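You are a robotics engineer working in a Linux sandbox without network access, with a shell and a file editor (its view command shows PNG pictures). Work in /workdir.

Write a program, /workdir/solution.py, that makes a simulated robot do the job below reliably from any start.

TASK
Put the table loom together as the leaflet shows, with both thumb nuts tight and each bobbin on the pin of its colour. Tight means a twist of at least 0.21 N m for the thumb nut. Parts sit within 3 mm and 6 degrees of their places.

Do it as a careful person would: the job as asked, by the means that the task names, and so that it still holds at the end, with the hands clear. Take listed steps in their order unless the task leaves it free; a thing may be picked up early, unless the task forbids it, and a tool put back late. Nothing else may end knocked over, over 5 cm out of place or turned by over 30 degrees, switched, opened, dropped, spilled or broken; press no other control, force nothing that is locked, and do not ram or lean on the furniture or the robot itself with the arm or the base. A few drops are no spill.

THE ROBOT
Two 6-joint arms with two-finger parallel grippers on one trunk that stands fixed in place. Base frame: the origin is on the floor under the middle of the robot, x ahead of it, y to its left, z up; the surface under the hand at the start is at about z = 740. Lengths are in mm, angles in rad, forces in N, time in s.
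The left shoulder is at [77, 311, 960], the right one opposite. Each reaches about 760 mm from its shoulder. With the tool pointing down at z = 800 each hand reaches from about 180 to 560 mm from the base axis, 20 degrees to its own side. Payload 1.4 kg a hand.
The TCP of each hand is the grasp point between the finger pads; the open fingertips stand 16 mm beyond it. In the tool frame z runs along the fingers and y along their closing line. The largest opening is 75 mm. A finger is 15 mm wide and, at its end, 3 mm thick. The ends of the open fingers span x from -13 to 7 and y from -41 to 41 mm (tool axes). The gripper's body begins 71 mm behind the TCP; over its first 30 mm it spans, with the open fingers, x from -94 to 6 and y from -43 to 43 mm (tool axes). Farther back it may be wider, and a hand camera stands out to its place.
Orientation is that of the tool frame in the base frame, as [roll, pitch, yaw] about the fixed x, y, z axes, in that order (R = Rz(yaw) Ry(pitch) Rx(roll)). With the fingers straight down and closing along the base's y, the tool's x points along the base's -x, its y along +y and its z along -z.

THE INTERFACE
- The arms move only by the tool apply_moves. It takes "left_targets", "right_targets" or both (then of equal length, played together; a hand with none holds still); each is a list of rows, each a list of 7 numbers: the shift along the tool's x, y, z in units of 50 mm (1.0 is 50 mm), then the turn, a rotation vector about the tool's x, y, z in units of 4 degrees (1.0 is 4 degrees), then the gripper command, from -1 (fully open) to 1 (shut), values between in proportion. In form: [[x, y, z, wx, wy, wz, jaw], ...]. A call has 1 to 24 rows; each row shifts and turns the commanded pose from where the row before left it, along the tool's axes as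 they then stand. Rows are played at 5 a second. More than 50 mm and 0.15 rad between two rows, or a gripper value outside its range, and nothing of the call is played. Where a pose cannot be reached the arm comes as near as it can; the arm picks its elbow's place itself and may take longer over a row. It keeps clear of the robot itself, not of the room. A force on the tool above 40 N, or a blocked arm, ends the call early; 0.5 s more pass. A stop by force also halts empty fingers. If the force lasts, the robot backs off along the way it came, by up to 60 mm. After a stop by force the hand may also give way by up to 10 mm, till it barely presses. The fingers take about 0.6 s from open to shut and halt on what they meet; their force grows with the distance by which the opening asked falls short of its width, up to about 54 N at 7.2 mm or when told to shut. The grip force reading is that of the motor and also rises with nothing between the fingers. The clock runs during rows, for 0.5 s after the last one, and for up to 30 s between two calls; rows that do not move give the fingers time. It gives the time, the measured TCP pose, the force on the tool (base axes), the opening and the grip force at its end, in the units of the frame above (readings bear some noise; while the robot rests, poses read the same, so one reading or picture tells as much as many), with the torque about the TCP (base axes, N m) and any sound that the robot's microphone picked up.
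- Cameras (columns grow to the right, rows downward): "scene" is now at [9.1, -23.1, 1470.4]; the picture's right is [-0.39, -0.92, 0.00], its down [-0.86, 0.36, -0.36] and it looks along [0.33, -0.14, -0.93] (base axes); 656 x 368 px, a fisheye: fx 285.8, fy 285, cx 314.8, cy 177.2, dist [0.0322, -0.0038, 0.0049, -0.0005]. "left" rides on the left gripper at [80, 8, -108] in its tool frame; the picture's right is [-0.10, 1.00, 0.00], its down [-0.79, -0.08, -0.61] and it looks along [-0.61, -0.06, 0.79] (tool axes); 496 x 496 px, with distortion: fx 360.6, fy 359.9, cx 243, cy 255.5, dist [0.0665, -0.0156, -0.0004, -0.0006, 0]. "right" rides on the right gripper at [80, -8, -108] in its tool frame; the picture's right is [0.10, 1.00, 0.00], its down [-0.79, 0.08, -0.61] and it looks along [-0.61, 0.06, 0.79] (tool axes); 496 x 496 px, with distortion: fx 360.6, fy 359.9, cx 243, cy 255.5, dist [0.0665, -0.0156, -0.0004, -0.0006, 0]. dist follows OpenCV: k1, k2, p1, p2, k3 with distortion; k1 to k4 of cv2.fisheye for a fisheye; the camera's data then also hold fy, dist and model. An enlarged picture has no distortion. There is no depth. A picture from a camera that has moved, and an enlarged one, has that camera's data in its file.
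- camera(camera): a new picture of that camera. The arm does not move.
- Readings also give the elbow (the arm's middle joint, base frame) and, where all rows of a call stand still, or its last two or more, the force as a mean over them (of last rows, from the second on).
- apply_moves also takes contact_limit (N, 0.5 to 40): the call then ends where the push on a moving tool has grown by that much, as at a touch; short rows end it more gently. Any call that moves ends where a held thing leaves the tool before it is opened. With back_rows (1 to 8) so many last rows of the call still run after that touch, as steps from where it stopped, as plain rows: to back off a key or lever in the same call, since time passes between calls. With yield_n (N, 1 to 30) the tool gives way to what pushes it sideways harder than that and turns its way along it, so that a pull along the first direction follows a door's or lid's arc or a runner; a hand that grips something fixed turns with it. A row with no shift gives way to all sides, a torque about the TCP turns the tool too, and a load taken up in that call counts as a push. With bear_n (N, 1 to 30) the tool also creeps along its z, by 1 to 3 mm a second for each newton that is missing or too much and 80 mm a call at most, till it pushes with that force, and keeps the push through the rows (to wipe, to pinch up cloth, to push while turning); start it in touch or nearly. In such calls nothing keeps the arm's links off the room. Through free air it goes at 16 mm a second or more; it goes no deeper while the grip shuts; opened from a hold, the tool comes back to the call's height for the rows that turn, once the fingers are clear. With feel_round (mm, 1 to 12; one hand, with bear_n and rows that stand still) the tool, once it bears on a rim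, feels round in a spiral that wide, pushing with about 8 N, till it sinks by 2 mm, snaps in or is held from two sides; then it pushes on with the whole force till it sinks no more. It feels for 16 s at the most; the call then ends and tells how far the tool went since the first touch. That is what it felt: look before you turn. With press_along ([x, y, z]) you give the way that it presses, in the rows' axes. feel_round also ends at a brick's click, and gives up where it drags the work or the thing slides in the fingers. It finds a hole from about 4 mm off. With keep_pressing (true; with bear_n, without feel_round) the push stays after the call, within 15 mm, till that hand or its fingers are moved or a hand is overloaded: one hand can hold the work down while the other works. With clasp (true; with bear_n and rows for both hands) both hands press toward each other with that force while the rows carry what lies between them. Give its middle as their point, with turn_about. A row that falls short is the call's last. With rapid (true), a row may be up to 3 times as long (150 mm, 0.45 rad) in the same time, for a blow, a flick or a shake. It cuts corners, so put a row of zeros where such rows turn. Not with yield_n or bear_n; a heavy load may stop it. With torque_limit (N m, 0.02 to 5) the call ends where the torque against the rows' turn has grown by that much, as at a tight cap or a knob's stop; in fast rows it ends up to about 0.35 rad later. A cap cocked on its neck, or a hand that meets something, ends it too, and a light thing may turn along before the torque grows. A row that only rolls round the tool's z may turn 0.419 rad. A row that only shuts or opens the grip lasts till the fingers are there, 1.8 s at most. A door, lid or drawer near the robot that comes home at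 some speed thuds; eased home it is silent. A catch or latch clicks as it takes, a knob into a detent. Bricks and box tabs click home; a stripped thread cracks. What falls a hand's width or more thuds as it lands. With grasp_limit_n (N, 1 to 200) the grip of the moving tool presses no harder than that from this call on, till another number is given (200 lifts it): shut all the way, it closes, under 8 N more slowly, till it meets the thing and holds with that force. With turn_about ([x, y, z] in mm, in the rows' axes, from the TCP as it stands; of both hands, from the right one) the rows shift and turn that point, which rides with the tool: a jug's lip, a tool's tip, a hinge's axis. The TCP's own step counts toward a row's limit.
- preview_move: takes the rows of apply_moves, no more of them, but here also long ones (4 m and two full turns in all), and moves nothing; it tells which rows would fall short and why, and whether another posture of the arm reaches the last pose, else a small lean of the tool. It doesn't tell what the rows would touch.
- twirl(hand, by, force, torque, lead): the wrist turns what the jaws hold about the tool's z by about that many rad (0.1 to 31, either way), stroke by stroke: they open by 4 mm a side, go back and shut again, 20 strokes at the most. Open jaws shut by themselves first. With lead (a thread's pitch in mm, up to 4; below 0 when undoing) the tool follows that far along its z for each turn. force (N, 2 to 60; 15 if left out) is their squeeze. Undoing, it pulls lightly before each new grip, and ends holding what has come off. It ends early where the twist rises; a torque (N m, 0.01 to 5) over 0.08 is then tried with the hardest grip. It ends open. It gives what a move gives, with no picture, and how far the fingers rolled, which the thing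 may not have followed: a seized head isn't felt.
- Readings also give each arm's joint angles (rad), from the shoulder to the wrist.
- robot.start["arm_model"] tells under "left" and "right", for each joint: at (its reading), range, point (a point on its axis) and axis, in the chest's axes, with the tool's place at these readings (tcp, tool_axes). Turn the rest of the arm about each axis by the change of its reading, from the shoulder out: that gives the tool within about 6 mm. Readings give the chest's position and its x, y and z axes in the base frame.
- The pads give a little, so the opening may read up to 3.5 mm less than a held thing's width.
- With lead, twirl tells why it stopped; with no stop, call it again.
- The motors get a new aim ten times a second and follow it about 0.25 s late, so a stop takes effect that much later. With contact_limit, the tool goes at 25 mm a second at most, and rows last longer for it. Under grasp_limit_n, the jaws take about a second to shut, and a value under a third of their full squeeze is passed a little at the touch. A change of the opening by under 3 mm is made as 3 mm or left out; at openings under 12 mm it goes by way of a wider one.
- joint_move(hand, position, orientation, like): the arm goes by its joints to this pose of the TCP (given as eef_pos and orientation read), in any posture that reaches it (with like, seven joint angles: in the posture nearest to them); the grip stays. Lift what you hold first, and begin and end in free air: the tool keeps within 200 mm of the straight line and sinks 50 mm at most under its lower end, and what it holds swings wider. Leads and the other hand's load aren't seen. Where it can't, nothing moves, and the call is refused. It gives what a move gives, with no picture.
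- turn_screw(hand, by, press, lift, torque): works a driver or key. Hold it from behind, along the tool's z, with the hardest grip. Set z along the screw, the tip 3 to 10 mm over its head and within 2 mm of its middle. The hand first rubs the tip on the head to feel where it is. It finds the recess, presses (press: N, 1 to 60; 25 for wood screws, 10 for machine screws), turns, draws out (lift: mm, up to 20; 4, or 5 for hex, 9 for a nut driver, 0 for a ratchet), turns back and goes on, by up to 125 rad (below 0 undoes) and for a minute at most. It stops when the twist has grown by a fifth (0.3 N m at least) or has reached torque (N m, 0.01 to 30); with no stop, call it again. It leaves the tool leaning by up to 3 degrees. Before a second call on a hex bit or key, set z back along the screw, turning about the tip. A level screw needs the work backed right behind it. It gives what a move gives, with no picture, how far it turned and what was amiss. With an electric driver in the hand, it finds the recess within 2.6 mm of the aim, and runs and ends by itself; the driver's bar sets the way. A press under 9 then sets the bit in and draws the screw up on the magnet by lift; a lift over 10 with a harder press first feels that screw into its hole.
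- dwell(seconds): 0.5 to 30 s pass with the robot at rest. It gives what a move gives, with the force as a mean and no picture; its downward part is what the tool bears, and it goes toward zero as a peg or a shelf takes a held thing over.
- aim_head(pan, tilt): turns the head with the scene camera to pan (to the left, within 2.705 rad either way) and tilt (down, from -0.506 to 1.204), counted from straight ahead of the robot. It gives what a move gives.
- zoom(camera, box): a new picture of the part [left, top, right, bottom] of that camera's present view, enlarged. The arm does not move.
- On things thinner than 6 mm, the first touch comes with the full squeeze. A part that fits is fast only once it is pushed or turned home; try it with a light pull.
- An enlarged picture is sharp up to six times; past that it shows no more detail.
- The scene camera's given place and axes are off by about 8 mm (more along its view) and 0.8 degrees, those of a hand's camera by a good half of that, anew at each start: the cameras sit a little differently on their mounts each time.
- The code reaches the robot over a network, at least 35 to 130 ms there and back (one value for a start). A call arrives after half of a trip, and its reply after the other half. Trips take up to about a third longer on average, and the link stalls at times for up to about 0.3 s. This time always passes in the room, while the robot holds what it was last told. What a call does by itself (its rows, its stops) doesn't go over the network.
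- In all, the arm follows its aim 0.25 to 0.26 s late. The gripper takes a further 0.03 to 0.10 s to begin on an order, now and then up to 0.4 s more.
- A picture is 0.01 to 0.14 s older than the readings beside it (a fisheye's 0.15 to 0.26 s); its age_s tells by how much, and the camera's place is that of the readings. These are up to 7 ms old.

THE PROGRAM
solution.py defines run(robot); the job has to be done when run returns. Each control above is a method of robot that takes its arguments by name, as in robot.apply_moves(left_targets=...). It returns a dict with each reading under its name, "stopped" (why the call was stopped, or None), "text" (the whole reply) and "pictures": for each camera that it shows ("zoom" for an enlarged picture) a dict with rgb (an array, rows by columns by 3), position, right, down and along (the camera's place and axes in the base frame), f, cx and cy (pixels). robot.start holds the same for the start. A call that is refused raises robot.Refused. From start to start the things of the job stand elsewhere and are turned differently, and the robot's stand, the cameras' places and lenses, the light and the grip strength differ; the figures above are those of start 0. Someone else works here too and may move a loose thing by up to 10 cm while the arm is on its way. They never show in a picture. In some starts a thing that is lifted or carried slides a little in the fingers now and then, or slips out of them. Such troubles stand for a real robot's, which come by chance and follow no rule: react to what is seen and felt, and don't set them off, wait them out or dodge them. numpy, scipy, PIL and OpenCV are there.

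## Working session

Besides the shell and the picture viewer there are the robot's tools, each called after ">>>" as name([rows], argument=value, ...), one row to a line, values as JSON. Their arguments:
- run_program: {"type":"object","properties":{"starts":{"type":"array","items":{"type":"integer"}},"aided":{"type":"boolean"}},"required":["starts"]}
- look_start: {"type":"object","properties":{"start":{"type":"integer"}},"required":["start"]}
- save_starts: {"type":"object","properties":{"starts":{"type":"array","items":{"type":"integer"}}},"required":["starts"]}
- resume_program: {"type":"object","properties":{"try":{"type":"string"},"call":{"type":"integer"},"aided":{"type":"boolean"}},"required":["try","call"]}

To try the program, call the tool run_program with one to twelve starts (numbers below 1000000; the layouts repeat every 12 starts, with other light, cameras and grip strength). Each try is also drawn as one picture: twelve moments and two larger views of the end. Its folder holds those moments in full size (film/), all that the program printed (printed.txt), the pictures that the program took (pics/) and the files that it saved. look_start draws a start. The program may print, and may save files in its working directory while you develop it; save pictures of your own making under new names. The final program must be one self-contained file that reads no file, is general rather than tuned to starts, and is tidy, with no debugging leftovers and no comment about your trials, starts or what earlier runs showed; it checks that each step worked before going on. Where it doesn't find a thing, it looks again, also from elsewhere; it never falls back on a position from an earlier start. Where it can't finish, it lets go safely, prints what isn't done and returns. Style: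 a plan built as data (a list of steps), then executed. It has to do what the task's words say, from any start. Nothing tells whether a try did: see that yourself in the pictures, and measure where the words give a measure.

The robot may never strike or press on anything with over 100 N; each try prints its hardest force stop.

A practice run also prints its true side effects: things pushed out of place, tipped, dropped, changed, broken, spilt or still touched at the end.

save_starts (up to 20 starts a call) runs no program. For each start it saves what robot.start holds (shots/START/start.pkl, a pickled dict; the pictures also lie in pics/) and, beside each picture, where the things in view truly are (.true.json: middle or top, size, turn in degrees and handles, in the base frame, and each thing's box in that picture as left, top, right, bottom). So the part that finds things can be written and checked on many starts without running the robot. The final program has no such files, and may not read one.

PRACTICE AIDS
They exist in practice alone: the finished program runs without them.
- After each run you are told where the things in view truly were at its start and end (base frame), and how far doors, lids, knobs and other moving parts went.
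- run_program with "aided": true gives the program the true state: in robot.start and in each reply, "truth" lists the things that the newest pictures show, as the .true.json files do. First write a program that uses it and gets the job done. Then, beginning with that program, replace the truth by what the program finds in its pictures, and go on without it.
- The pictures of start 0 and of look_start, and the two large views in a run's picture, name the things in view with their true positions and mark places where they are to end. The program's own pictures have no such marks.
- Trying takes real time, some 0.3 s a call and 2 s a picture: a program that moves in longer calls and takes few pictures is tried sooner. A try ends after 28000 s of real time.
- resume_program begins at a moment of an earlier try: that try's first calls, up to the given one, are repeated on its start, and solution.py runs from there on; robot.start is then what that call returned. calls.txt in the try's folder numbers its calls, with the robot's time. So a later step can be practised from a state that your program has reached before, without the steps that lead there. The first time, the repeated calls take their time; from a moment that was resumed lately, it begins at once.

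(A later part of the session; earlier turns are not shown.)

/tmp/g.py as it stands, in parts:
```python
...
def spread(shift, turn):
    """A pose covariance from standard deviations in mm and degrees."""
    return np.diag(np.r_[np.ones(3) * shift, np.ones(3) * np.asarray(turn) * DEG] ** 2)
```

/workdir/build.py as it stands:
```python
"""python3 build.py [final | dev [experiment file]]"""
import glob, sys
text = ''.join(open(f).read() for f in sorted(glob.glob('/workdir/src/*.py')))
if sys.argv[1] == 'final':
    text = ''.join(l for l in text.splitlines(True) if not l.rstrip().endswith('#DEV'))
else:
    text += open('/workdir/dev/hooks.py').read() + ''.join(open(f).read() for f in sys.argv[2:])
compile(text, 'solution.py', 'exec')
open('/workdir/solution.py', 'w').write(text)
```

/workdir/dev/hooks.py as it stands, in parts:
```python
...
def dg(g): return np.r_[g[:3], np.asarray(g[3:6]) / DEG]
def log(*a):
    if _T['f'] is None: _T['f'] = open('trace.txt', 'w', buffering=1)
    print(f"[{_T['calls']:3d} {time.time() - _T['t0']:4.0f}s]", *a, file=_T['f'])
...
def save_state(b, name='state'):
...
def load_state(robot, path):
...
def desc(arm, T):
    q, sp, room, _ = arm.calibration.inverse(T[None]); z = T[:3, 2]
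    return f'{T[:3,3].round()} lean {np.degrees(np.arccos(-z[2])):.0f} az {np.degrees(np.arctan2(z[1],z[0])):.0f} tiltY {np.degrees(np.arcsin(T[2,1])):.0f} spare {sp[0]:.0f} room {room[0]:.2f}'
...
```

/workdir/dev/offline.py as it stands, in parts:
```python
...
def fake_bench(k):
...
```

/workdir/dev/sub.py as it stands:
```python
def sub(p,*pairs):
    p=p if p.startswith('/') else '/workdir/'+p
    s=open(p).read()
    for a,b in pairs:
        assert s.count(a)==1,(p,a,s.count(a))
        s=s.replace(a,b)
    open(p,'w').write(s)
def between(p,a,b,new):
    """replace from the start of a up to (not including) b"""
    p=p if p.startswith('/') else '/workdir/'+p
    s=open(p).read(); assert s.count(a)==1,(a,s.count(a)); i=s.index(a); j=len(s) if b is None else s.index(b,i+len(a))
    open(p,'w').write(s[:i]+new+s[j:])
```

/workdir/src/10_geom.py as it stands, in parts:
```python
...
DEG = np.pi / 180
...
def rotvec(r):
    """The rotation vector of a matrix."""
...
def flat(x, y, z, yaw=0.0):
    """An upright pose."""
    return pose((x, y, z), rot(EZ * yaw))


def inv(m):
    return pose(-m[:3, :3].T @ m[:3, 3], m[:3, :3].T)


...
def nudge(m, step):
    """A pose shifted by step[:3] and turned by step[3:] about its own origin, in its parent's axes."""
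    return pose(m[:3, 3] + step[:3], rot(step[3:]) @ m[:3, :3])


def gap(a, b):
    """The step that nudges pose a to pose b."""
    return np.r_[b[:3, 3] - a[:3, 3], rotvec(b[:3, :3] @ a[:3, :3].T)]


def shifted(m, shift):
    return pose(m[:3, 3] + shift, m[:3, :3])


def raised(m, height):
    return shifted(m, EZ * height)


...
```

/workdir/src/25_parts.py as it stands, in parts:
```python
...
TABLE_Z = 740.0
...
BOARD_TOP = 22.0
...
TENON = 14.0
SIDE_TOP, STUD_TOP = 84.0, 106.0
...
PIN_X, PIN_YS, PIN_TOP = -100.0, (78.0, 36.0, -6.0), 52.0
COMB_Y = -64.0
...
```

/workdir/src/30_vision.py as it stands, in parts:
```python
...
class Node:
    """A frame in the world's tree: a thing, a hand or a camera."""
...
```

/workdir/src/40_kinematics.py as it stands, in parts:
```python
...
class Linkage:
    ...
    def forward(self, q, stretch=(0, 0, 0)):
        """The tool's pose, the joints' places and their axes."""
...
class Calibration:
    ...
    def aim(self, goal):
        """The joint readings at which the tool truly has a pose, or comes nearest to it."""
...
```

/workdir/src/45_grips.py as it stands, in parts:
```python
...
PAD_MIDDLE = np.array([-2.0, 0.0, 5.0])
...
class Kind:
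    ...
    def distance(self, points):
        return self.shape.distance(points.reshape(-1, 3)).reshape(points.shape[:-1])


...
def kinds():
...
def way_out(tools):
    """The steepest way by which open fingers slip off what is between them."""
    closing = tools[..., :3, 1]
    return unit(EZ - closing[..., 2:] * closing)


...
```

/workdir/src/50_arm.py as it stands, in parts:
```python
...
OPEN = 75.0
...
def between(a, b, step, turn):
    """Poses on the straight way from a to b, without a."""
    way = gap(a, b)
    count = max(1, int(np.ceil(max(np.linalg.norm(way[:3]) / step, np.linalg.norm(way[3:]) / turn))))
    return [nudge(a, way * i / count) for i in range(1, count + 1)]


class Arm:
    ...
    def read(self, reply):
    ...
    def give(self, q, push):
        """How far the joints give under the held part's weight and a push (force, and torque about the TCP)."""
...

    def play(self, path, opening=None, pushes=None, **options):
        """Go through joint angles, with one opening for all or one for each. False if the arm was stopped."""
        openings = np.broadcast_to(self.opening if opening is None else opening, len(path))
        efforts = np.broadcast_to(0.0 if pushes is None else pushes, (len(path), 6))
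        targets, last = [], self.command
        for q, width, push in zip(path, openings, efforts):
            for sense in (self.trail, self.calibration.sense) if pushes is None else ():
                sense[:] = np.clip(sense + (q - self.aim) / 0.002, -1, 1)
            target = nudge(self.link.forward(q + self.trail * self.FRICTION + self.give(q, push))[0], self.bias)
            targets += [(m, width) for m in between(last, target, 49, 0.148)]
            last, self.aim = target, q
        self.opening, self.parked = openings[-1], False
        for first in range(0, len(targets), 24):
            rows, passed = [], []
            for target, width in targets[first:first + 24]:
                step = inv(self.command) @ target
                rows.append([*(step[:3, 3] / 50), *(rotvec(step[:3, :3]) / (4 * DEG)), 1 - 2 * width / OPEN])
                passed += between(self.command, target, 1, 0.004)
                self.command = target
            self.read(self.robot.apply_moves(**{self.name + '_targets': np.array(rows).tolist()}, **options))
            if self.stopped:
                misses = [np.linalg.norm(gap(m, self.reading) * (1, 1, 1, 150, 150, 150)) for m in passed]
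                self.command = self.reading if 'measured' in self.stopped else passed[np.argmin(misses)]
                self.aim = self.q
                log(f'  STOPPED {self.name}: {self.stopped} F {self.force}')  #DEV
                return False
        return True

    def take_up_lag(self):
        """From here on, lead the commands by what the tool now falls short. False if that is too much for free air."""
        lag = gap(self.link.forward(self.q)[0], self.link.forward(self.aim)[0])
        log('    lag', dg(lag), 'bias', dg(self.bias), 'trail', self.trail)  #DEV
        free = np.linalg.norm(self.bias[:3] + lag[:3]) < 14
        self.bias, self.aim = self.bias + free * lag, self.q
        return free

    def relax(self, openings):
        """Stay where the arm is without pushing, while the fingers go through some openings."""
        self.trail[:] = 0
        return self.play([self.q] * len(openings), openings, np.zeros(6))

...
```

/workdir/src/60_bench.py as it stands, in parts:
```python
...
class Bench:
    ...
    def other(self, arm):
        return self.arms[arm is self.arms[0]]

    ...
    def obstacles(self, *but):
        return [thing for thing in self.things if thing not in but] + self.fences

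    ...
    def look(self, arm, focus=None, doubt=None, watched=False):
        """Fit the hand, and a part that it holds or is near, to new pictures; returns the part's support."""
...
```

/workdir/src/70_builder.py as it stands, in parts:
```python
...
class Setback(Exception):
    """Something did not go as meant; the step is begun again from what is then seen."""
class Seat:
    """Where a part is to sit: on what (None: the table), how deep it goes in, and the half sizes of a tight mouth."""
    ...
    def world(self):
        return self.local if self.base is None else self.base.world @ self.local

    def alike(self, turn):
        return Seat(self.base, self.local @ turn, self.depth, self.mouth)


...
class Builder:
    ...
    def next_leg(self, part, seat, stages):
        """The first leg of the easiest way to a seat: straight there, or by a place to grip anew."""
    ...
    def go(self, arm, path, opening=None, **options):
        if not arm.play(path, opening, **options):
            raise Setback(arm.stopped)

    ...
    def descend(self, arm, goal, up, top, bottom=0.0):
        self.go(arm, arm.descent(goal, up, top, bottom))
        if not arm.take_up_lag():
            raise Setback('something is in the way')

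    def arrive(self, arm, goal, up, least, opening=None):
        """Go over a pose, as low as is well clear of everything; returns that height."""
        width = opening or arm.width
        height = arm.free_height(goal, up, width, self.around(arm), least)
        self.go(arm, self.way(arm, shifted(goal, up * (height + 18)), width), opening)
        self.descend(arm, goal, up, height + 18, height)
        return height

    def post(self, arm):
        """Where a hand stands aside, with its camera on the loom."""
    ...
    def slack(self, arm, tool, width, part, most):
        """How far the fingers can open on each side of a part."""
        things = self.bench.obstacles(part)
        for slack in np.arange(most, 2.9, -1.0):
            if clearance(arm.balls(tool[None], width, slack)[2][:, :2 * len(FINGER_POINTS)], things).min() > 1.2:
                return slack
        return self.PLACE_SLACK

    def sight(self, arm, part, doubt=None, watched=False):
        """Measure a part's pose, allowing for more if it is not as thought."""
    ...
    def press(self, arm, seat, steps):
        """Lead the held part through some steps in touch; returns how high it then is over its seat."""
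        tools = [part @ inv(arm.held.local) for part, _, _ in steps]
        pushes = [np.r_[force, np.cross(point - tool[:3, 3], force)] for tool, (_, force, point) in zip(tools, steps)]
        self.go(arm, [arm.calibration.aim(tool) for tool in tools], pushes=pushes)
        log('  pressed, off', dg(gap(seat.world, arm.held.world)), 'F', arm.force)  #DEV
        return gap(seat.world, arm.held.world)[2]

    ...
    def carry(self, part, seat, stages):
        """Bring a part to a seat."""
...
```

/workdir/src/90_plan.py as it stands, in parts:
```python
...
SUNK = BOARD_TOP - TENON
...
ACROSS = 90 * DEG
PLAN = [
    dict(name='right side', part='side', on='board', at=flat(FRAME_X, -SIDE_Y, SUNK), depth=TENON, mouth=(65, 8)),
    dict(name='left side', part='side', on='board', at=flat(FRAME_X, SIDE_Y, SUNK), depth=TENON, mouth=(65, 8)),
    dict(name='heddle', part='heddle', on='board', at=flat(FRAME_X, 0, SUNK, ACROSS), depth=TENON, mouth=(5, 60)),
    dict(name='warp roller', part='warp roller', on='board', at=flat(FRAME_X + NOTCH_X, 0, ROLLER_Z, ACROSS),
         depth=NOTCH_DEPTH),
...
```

View /tmp/m.png

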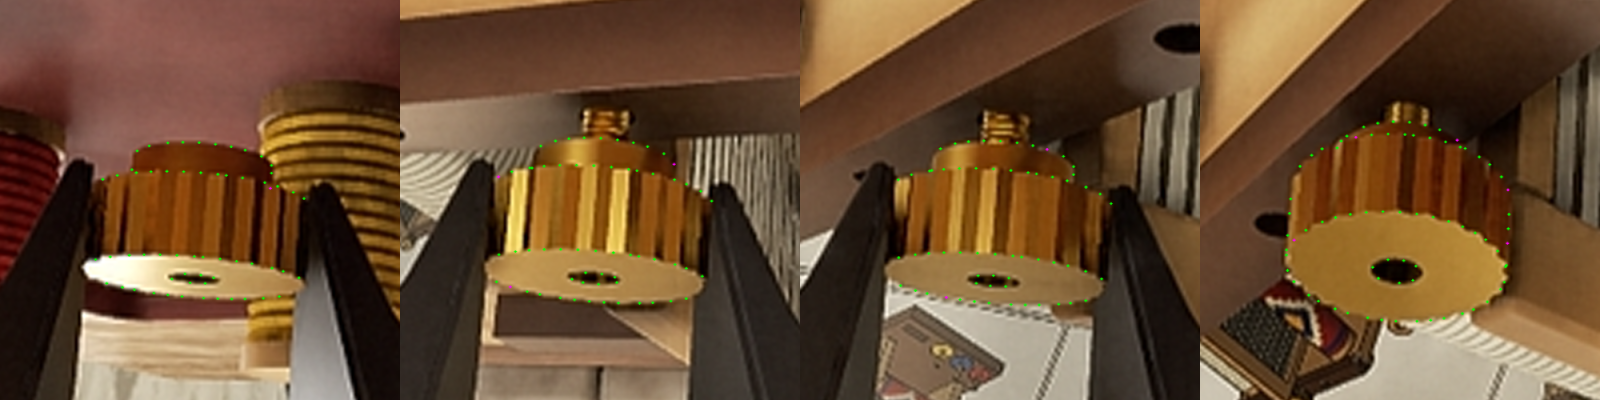

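```bash
cd /workdir; python3 - <<'E'
import sys; sys.path.insert(0,'dev')
from sub import *
between('src/50_arm.py','    def play(self','    def take_up_lag','''    def play(self, path, opening=None, pushes=0.0, steady=False, **options):
        """Go through joint angles, with one opening and push for all or one for each. False if the arm was stopped.

        The commands lead each joint by its friction; with steady, that lead stays as it is.
        """
        openings = np.broadcast_to(self.opening if opening is None else opening, len(path))
        targets, last = [], self.command
        for q, width, push in zip(path, openings, np.broadcast_to(pushes, (len(path), 6))):
            for sense in () if steady else (self.trail, self.calibration.sense):
                sense[:] = np.clip(sense + (q - self.aim) / 0.002, -1, 1)
            target = nudge(self.link.forward(q + self.trail * self.FRICTION + self.give(q, push))[0], self.bias)
            target = target if distance(last, target) > 0.2 else last
            targets += [(m, width) for m in between(last, target, 49, 0.148)]
            last, self.aim = target, q
        self.opening, self.parked = openings[-1], False
        for first in range(0, len(targets), 24):
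            rows, passed = [], []
            for target, width in targets[first:first + 24]:
                step = inv(self.command) @ target
                rows.append([*(step[:3, 3] / 50), *(rotvec(step[:3, :3]) / (4 * DEG)), 1 - 2 * width / OPEN])
                passed += between(self.command, target, 1, 0.004)
                self.command = target
            self.read(self.robot.apply_moves(**{self.name + '_targets': np.round(rows, 7).tolist()}, **options))
            if self.stopped:
                nearest = min(passed, key=lambda m: distance(m, self.reading))
                self.command, self.aim = self.reading if 'measured' in self.stopped else nearest, self.q
                log(f'  STOPPED {self.name}: {self.stopped} F {self.force}')  #DEV
                return False
        return True

''')
sub('src/50_arm.py',("return self.play([self.q] * len(openings), openings, np.zeros(6))","return self.play([self.q] * len(openings), openings, steady=True)"))
sub('src/10_geom.py',('''def shifted(m, shift):''','''def distance(a, b):
    """How far two poses are apart, for a thing of the hand's size."""
    return np.linalg.norm(gap(a, b) * (1, 1, 1, 150, 150, 150))


def shifted(m, shift):'''))
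sub('src/70_builder.py',("for tool in tools], pushes=pushes)","for tool in tools], pushes=pushes, steady=True)"))
E
cat > src/75_nuts.py <<'E'


# ---------------------------------------------------------------------------
# Tightening a thumb nut, stroke by stroke
# ---------------------------------------------------------------------------

class Tightener:
    SEATED = SIDE_TOP + 12.0
    LIGHT_GRIP, SLACK = 10, 6.0

    def __init__(self, builder, nut):
        self.builder, self.bench, self.nut = builder, builder.bench, nut
        self.arm, self.grip, self.bearings = self.widest_stroke()

    def at(self, bearing, height=None):
        """The nut's pose on its stud, turned to a bearing."""
        return self.nut.parent.world @ flat(0, 0, self.nut.local[2, 3] if height is None else height, bearing)

    def widest_stroke(self):
        """The arm, its grip and the bearings, in the order of turning, that get the most out of a stroke."""
        kind, options = self.nut.kind, []
        count = len(kind.alike)
        for arm in self.bench.arms:
            prices = np.max([self.builder.table(arm, self.nut, self.at(0, height), 3.0, 24)
                             for height in (self.SEATED, self.nut.local[2, 3])], 0)
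            gains = 1 - (prices + kind.prices) / 12
            for grip in np.flatnonzero(np.isfinite(prices).any(0)):
                for first in np.flatnonzero(np.isfinite(prices[:, grip])):
                    steps = first - np.arange(count // 4)
                    total = np.cumsum(gains[steps, grip])
                    options.append((total.max(), arm, grip, steps[:total.argmax() + 1] * 2 * np.pi / count))
        best = max(options, key=lambda option: option[0], default=(0,))
        if best[0] < 2:
            raise Setback('no hand can turn the nut')
        log('  stroke', round(best[0], 1), best[1].name, len(best[3]), desc(best[1], self.at(best[3][0]) @ kind.grips[best[2]]), '->', desc(best[1], self.at(best[3][-1]) @ kind.grips[best[2]]), (kind.grips[best[2]] @ np.r_[PAD_MIDDLE, 1])[:3])  #DEV
        return best[1], kind.grips[best[2]], best[3]

    def path(self, first, last):
        bearings = np.linspace(first, last, 1 + int(np.ceil(abs(last - first) / 0.135)))
        return [self.arm.calibration.aim(self.at(bearing) @ self.grip) for bearing in bearings[1:]]

    def twist(self):
        """The torque that the hand bears about the stud, in N m."""
        arm = self.arm
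        return arm.torque[2] + np.cross(arm.hand.at - self.nut.at, arm.force)[2] / 1000
E
python3 - <<'E'
import sys; sys.path.insert(0,'/workdir/dev')
from sub import *
between('src/70_builder.py','    def rate(self','    def best_leg','''    def table(self, arm, part, where, slack, rise):
        """The prices of an arm's grips on a part at a pose, by alike turn and grip."""
        kind = part.kind
        aside = Node('hand', self.post(self.bench.other(arm)), arm.hand.shape)
        tools = where @ kind.alike[:, None] @ kind.grips[None]
        return arm.prices(tools.reshape(-1, 4, 4), np.tile(kind.widths, len(kind.alike)), slack,
                          self.bench.obstacles(part) + [aside], rise).reshape(len(kind.alike), -1)

    def rate(self, arm, part, where, slack, rise):
        """For each grip of a part at a pose: the price of its easiest alike turn, and that turn."""
        prices = self.table(arm, part, where, slack, rise)
        return prices.min(0), part.kind.alike[prices.argmin(0)]

''')
between('src/90_plan.py',"    dict(name='right nut'",None,'''    dict(name='right nut', part='nut', on='right side', at=flat(0, 0, STUD_TOP - 4), depth=4),
    dict(name='left nut', part='nut', on='left side', at=flat(0, 0, STUD_TOP - 4), depth=4),
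    dict(name='yellow bobbin', part='bobbin', on='board', at=flat(PIN_X, PIN_YS[2], BOARD_TOP), depth=30),
    dict(name='blue bobbin', part='bobbin', on='board', at=flat(PIN_X, PIN_YS[1], BOARD_TOP), depth=30),
    dict(name='red bobbin', part='bobbin', on='board', at=flat(PIN_X, PIN_YS[0], BOARD_TOP), depth=30),
    dict(name='comb', part='comb', on='board', at=flat(PIN_X, COMB_Y, SUNK, ACROSS), depth=TENON, mouth=(6, 22)),
]
''')
E
cat > /tmp/a.py <<'E'
exec(open('/workdir/dev/offline.py').read())
np.set_printoptions(precision=1,linewidth=250)
for k in map(int,sys.argv[1:]):
  b=fake_bench(k); B=Builder(b)
  done={'board':b.board}
  for i,step in enumerate(PLAN):
    seat = Seat(done[step['on']], step['at'], step['depth'], step.get('mouth'))
    parts = [t for t in b.things if t.kind is b.kinds[step['part']] and not getattr(t, 'step', None) and ('bobbin' not in t.name or t.name==step['name'])]
    part = min(parts, key=lambda t: np.linalg.norm(t.at - seat.world[:3, 3]))
    stages = [] if 'roller' in step['name'] else [Seat(None, flat(380, 0, TABLE_Z, a * DEG)) for a in (0,)]
    if i>=7:
      print(k, step['name'])
      for _ in range(3):
        t=time.time()
        try: leg=B.next_leg(part,seat,stages)
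        except Setback as e: print(e); break
        part.local=leg.seat.world
        if np.linalg.norm(leg.seat.world[:3, 3] - seat.world[:3, 3]) < 1: break
    part.parent=seat.base; part.local=seat.local; part.step=1; done[step['name']]=part
    if 'nut' in step['name']:
        t=time.time(); Tightener(B,part); print('   t',round(time.time()-t,1)); part.local=raised(part.local,-6)
E
python3 /tmp/a.py 0 3 4 10 | grep -v direct | cut -c1-230
```

```text
0 right nut
  leg 2.7 right pick [ 454. -258.  762.] lean 45 az -36 tiltY 0 spare 238 room 0.81 put [ 608. -149.  869.] lean 45 az 65 tiltY 0 spare 39 room 0.85 grip [-4.9  0.  18.6]
  stroke 7.1 right 10 [ 608. -156.  866.] lean 60 az 80 tiltY 0 spare 25 room 0.53 -> [ 601. -151.  866.] lean 60 az 35 tiltY 0 spare 145 room 1.16 [-6.  0. 15.]
   t 1.2
0 left nut
  leg 4.0 right pick [ 454. -330.  762.] lean 52 az 44 tiltY 0 spare 240 room 0.76 put [608.   0. 868.] lean 52 az 65 tiltY 0 spare 34 room 0.93 grip [-5.2  0.  18. ]
  stroke 9.6 left 13 [601.  11. 864.] lean 82 az -35 tiltY 0 spare 154 room 0.55 -> [611.  16. 864.] lean 82 az -95 tiltY 0 spare 9 room 0.15 [-6.  0. 15.]
   t 1.2
0 yellow bobbin
  leg 0.7 right pick [ 516. -291.  773.] lean 23 az -1 tiltY 0 spare 128 room 1.20 put [481. -77. 792.] lean 23 az 20 tiltY 0 spare 104 room 1.09 grip [-3.8  0.  29.9]
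0 blue bobbin
  leg 0.8 right pick [ 517. -230.  773.] lean 23 az 9 tiltY 0 spare 121 room 1.18 put [483. -37. 792.] lean 23 az 60 tiltY 0 spare 78 room 0.96 grip [-3.8  0.  29.9]
0 red bobbin
  leg 0.9 right pick [ 516. -350.  772.] lean 38 az -41 tiltY 0 spare 167 room 1.13 put [480.   9. 791.] lean 38 az -10 tiltY 0 spare 86 room 1.04 grip [-4.6  0.  28.7]
0 comb
  leg 1.2 right pick [ 481. -408.  813.] lean 23 az -61 tiltY 0 spare 125 room 0.95 put [ 482. -136.  818.] lean 23 az 30 tiltY 0 spare 122 room 1.07 grip [ 1.9 -3.3 69.9]
3 right nut
  leg 3.3 right pick [ 460. -173.  762.] lean 45 az -25 tiltY 0 spare 214 room 0.92 put [608. -49. 869.] lean 45 az 60 tiltY 0 spare 33 room 0.92 grip [-4.9  0.  18.6]
  stroke 7.4 right 10 [609. -56. 865.] lean 68 az 85 tiltY 0 spare 25 room 0.45 -> [601. -52. 865.] lean 68 az 40 tiltY 0 spare 137 room 1.05 [-6.  0. 15.]
   t 1.1
3 left nut
  leg 4.0 left pick [ 460. -236.  762.] lean 52 az -45 tiltY 0 spare 29 room 0.78 put [608. 110. 868.] lean 52 az -70 tiltY 0 spare 44 room 0.78 grip [-5.2  0.  18. ]
  stroke 8.2 left 11 [601. 111. 864.] lean 82 az -35 tiltY 0 spare 187 room 0.47 -> [609. 116. 864.] lean 82 az -85 tiltY 0 spare 53 room 0.15 [-6.  0. 15.]
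   t 1.2
3 yellow bobbin
  leg 0.8 right pick [ 537. -201.  773.] lean 30 az 10 tiltY 0 spare 129 room 1.30 put [482.  21. 791.] lean 30 az 40 tiltY 0 spare 84 room 1.18 grip [-4.2  0.  29.3]
3 blue bobbin
  leg 1.0 right pick [ 521. -142.  772.] lean 45 az -10 tiltY 0 spare 169 room 1.12 put [480.  66. 790.] lean 45 az 0 tiltY 0 spare 81 room 0.99 grip [-4.9  0.  28.1]
3 red bobbin
  leg 1.1 right pick [ 522. -264.  771.] lean 52 az -30 tiltY 0 spare 206 room 0.96 put [480. 108. 789.] lean 52 az 0 tiltY 0 spare 67 room 0.86 grip [-5.2  0.  27.5]
3 comb
  leg 1.2 right pick [ 488. -322.  813.] lean 23 az -60 tiltY 0 spare 123 room 0.89 put [482. -36. 818.] lean 23 az 30 tiltY 0 spare 79 room 0.95 grip [ 1.9 -3.3 69.9]
4 right nut
  leg 2.7 right pick [ 457. -324.  762.] lean 45 az 40 tiltY 0 spare 233 room 0.83 put [ 608. -199.  869.] lean 45 az 65 tiltY 0 spare 39 room 0.77 grip [-4.9  0.  18.6]
  stroke 7.0 right 10 [ 608. -206.  866.] lean 60 az 80 tiltY 0 spare 14 room 0.46 -> [ 601. -201.  866.] lean 60 az 35 tiltY 0 spare 149 room 1.07 [-6.  0. 15.]
   t 1.1
4 left nut
  leg 3.6 right pick [ 456. -389.  762.] lean 45 az 35 tiltY 0 spare 217 room 0.89 put [608. -49. 869.] lean 45 az 65 tiltY 0 spare 24 room 0.82 grip [-4.9  0.  18.6]
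  stroke 9.1 left 12 [601. -39. 864.] lean 82 az -35 tiltY 0 spare 130 room 0.63 -> [610. -34. 864.] lean 82 az -90 tiltY 0 spare 27 room 0.30 [-6.  0. 15.]
   t 1.1
4 yellow bobbin
  leg 0.7 right pick [ 519. -349.  773.] lean 23 az -40 tiltY 0 spare 113 room 1.09 put [ 481. -127.  792.] lean 23 az 20 tiltY 0 spare 125 room 1.15 grip [-3.8  0.  29.9]
4 blue bobbin
  leg 0.7 right pick [ 519. -289.  773.] lean 23 az 0 tiltY 0 spare 125 room 1.19 put [484. -88. 792.] lean 23 az 70 tiltY 0 spare 93 room 0.94 grip [-3.8  0.  29.9]
4 red bobbin
  leg 0.8 right pick [ 536. -394.  773.] lean 30 az -9 tiltY 0 spare 131 room 1.31 put [481. -42. 791.] lean 30 az 0 tiltY 0 spare 107 room 1.17 grip [-4.2  0.  29.3]
4 comb
  leg 1.2 right pick [ 483. -469.  813.] lean 23 az -30 tiltY 0 spare 121 room 1.08 put [ 483. -187.  818.] lean 23 az 60 tiltY 0 spare 121 room 0.94 grip [ 3.3 -1.9 69.9]
10 right nut
  leg 2.8 right pick [ 472. -225.  762.] lean 45 az -36 tiltY 0 spare 208 room 0.91 put [608. -99. 869.] lean 45 az 65 tiltY 0 spare 34 room 0.89 grip [-4.9  0.  18.6]
  stroke 7.4 right 10 [ 609. -106.  865.] lean 68 az 85 tiltY 0 spare 22 room 0.40 -> [ 601. -102.  865.] lean 68 az 40 tiltY 0 spare 151 room 1.03 [-6.  0. 15.]
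   t 1.1
10 left nut
  leg 5.2 right pick [ 471. -297.  762.] lean 52 az 44 tiltY 0 spare 237 room 0.81 put [607.  51. 868.] lean 52 az 60 tiltY 0 spare 23 room 0.81 grip [-5.2  0.  18. ]
  stroke 9.0 left 12 [601.  61. 864.] lean 82 az -35 tiltY 0 spare 173 room 0.50 -> [610.  66. 864.] lean 82 az -90 tiltY 0 spare 34 room 0.15 [-6.  0. 15.]
   t 1.1
10 yellow bobbin
  leg 0.7 right pick [ 534. -260.  773.] lean 23 az 9 tiltY 0 spare 108 room 1.15 put [482. -28. 792.] lean 23 az 40 tiltY 0 spare 80 room 1.01 grip [-3.8  0.  29.9]
10 blue bobbin
  leg 0.8 right pick [ 535. -198.  773.] lean 30 az 9 tiltY 0 spare 130 room 1.31 put [484.  12. 791.] lean 30 az 70 tiltY 0 spare 74 room 1.05 grip [-4.2  0.  29.3]
10 red bobbin
  leg 1.0 right pick [ 533. -318.  772.] lean 45 az -31 tiltY 0 spare 183 room 1.07 put [480.  58. 790.] lean 45 az 0 tiltY 0 spare 87 room 0.99 grip [-4.9  0.  28.1]
10 comb
  leg 1.2 right pick [ 498. -376.  813.] lean 23 az -61 tiltY 0 spare 112 room 0.90 put [482. -86. 818.] lean 23 az 30 tiltY 0 spare 103 room 1.02 grip [ 1.9 -3.3 69.9]
```

```bash
cd /workdir; python3 - <<'E'
import sys; sys.path.insert(0,'/workdir/dev')
from sub import *
between('src/70_builder.py','    def pick(self',"        self.go(arm, [arm.aim] * 3, 0.0)",'''    def straddle(self, arm, part, held, width):
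        """Bring the open fingers round a part; returns how far they are then off the grip."""
        opening = width + 2 * max(self.PICK_SLACK, self.slack(arm, part.world @ held, width, part, 9))
        up = way_out(part.world @ held)
        height = self.arrive(arm, part.world @ held, up, 20, opening)
        self.sight(arm, part, None if part.parent else spread((2, 2, 0.3), (0.2, 0.2, 2)))
        for _ in range(3):
            self.descend(arm, part.world @ held, up, height)
            self.sight(arm, part)
            off = inv(held) @ inv(part.world) @ arm.hand.local
            log('  at grip, off', dg(gap(part.world @ held, arm.hand.local)))  #DEV
            if np.abs(off[:3, 3]).max() < 2.2:
                break
            height = 16
        return off

    def pick(self, arm, part, grip):
        held, width = part.kind.grips[grip], part.kind.widths[grip]
        off = self.straddle(arm, part, held, width)
''')
E
cat > dev/e7.py <<'E'
def nut_truth(b, nut):
    ts = [t for t in b.robot.last.get('truth') or [] if 'nut' in t['name']]
    t = min(ts, key=lambda t: np.linalg.norm(np.array(t['centre']) - nut.at)) if ts else None
    s = [(t['centre'], t['yaw']) for t in b.robot.last.get('truth') or [] if 'side' in t['name']]
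    return t and (t['centre'], t['yaw'], t['tilt'], t['foot_top_z'], s)
def experiment(R):
    b = load_state(R, '/workdir/runs/017_start3/state_173.pkl'); B = Builder(b); L, A = b.arms
    side = [t for t in b.things if getattr(t, 'step', 0) == 'right side'][0]
    nut = max([t for t in b.things if 'nut' in t.name], key=lambda t: t.at[1]); K = nut.kind
    for t in b.things:
        if 'nut' in t.name: t.anchor = t.local = shifted(t.local, (6, 0, 0))
    seat = Seat(side, flat(0, 0, STUD_TOP - 4), 4)
    try: B.carry(nut, seat, [])
    except Setback:
        c = nut_truth(b, nut)[0]; log('moved', c); nut.anchor = nut.local = flat(c[0], c[1], 743.6)
        B.carry(nut, seat, [])
    log(nut_truth(b, nut)); save_state(b)
    T = Tightener(B, nut); arm = T.arm; first, last = T.bearings[[0, -1]]
    nut.anchor = nut.local = flat(0, 0, nut.local[2, 3], first); nut.cov = spread((.15, .15, .5), (.2, .2, .01))
    B.straddle(arm, nut, T.grip, 28.4); opening = 28.4 + 12
    limits = iter([10, 10, 14, 18, 24, 32]); limit = 10; seated = False
    for k in range(60):
        end = first - 0.3 if seated else last
        path = T.path(first, end)
        B.go(arm, [arm.aim] + path + path[-1:], 0.0, pushes=[[0] * 6] + [[0, 0, -2.5, 0, 0, 0]] * (len(path) + 1), grasp_limit_n=limit)
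        r = R.last; tw = T.twist()
        log('stroke', k, 'limit', limit, 'twist %.3f' % tw, 'T', arm.torque * 100, 'F', arm.force, 'w', arm.width, 'ff', r[arm.name + '_finger_force'], 'off', dg(gap(T.at(end) @ T.grip, arm.hand.local)))
        if tw > 0.1 and not seated: save_state(b)
        seated = seated or tw > 0.1
        if seated:
            b.look(arm, nut); log('   ', nut_truth(b, nut))
        path = T.path(end, first)
        B.go(arm, [arm.aim] + path + path[-1:], opening, pushes=[[0, 0, -2.5, 0, 0, 0]] + [[0] * 6] * (len(path) + 1))
        log('   back: twist %.3f' % T.twist(), 'off', dg(gap(T.at(first) @ T.grip, arm.hand.local)))
        arm.take_up_lag()
        if k % 2 == 0 or seated:
            b.look(arm, nut); log('   z %.1f' % nut.local[2, 3], nut_truth(b, nut))
        if seated:
            limit = next(limits, None)
            if limit is None or tw > 0.42: break
    save_state(b)
E
python3 build.py dev dev/e7.py
```

```text
(no output)
```

>>> resume_program(try="017_start3", call=173, aided=true)

```text
start 3: the program ran to its end; ended at 650 s after 185 calls; force stops 0; side effects: none; picture: runs/021_start3/film.png
truly, at the start (base frame, mm): loom side middle [560.0, 395.0, 797.0], turned -90.0 degrees; top rail middle [560.0, 295.0, 750.0], turned -90.0 degrees; loom side middle [560.0, 345.0, 797.0], turned -90.0 degrees; top rail middle [560.0, 245.0, 750.0], turned -90.0 degrees; kilim roller middle [591.0, -235.0, 760.0], turned -90.0 degrees; warp roller middle [654.0, -235.0, 760.0], turned -90.0 degrees; slatted heddle middle [560.0, 195.0, 803.0], turned 0.0 degrees; weaving comb middle [490.0, -325.0, 790.0], turned 0.0 degrees; red bobbin middle [526.0, -267.0, 766.0], turned -90.0 degrees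; blue bobbin middle [526.0, -143.0, 766.0], turned -90.0 degrees; yellow bobbin middle [541.0, -200.0, 766.0], turned 30.0 degrees; thumb nut middle [464.0, -175.0, 751.0], turned 90.0 degrees; thumb nut middle [464.0, -240.0, 751.0], turned 90.0 degrees; red frame tray middle [560.0, 295.0, 747.0], turned -90.0 degrees; orange napkin middle [619.0, -467.0, 758.0], its own corners [[628.0, -448.0, 741.0], [721.0, -492.0, 741.0], [531.0, -457.0, 780.0], [483.0, -453.0, 741.0]], 22% lying open; red yarn tray middle [560.0, -235.0, 747.0], turned -90.0 degrees
truly, at the end (base frame, mm): loom side middle [609.0, 105.0, 801.0], turned -90.0 degrees; top rail middle [609.0, 106.0, 838.0], turned -90.0 degrees; loom side middle [610.0, -45.0, 801.0], turned -90.0 degrees; top rail middle [610.0, -45.0, 838.0], turned -89.0 degrees; kilim roller middle [550.0, 28.0, 818.0], turned -90.0 degrees; warp roller middle [669.0, 29.0, 818.0], turned -90.0 degrees; slatted heddle middle [610.0, 31.0, 807.0], turned -90.0 degrees; weaving comb middle [491.0, -325.0, 790.0], turned 0.0 degrees; red bobbin middle [527.0, -268.0, 766.0], turned -90.0 degrees; blue bobbin middle [605.0, -188.0, 757.0], turned -111.0 degrees; yellow bobbin middle [543.0, -201.0, 766.0], turned 29.0 degrees; thumb nut middle [610.0, -45.0, 851.0], turned 155.0 degrees; thumb nut middle [470.0, -240.0, 751.0], turned 90.0 degrees; loom board middle [585.0, 30.0, 766.0], turned -90.0 degrees; red yarn tray middle [562.0, -236.0, 747.0], turned -90.0 degrees; loom leaflet middle [830.0, -6.0, 873.0], turned -87.0 degrees
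```

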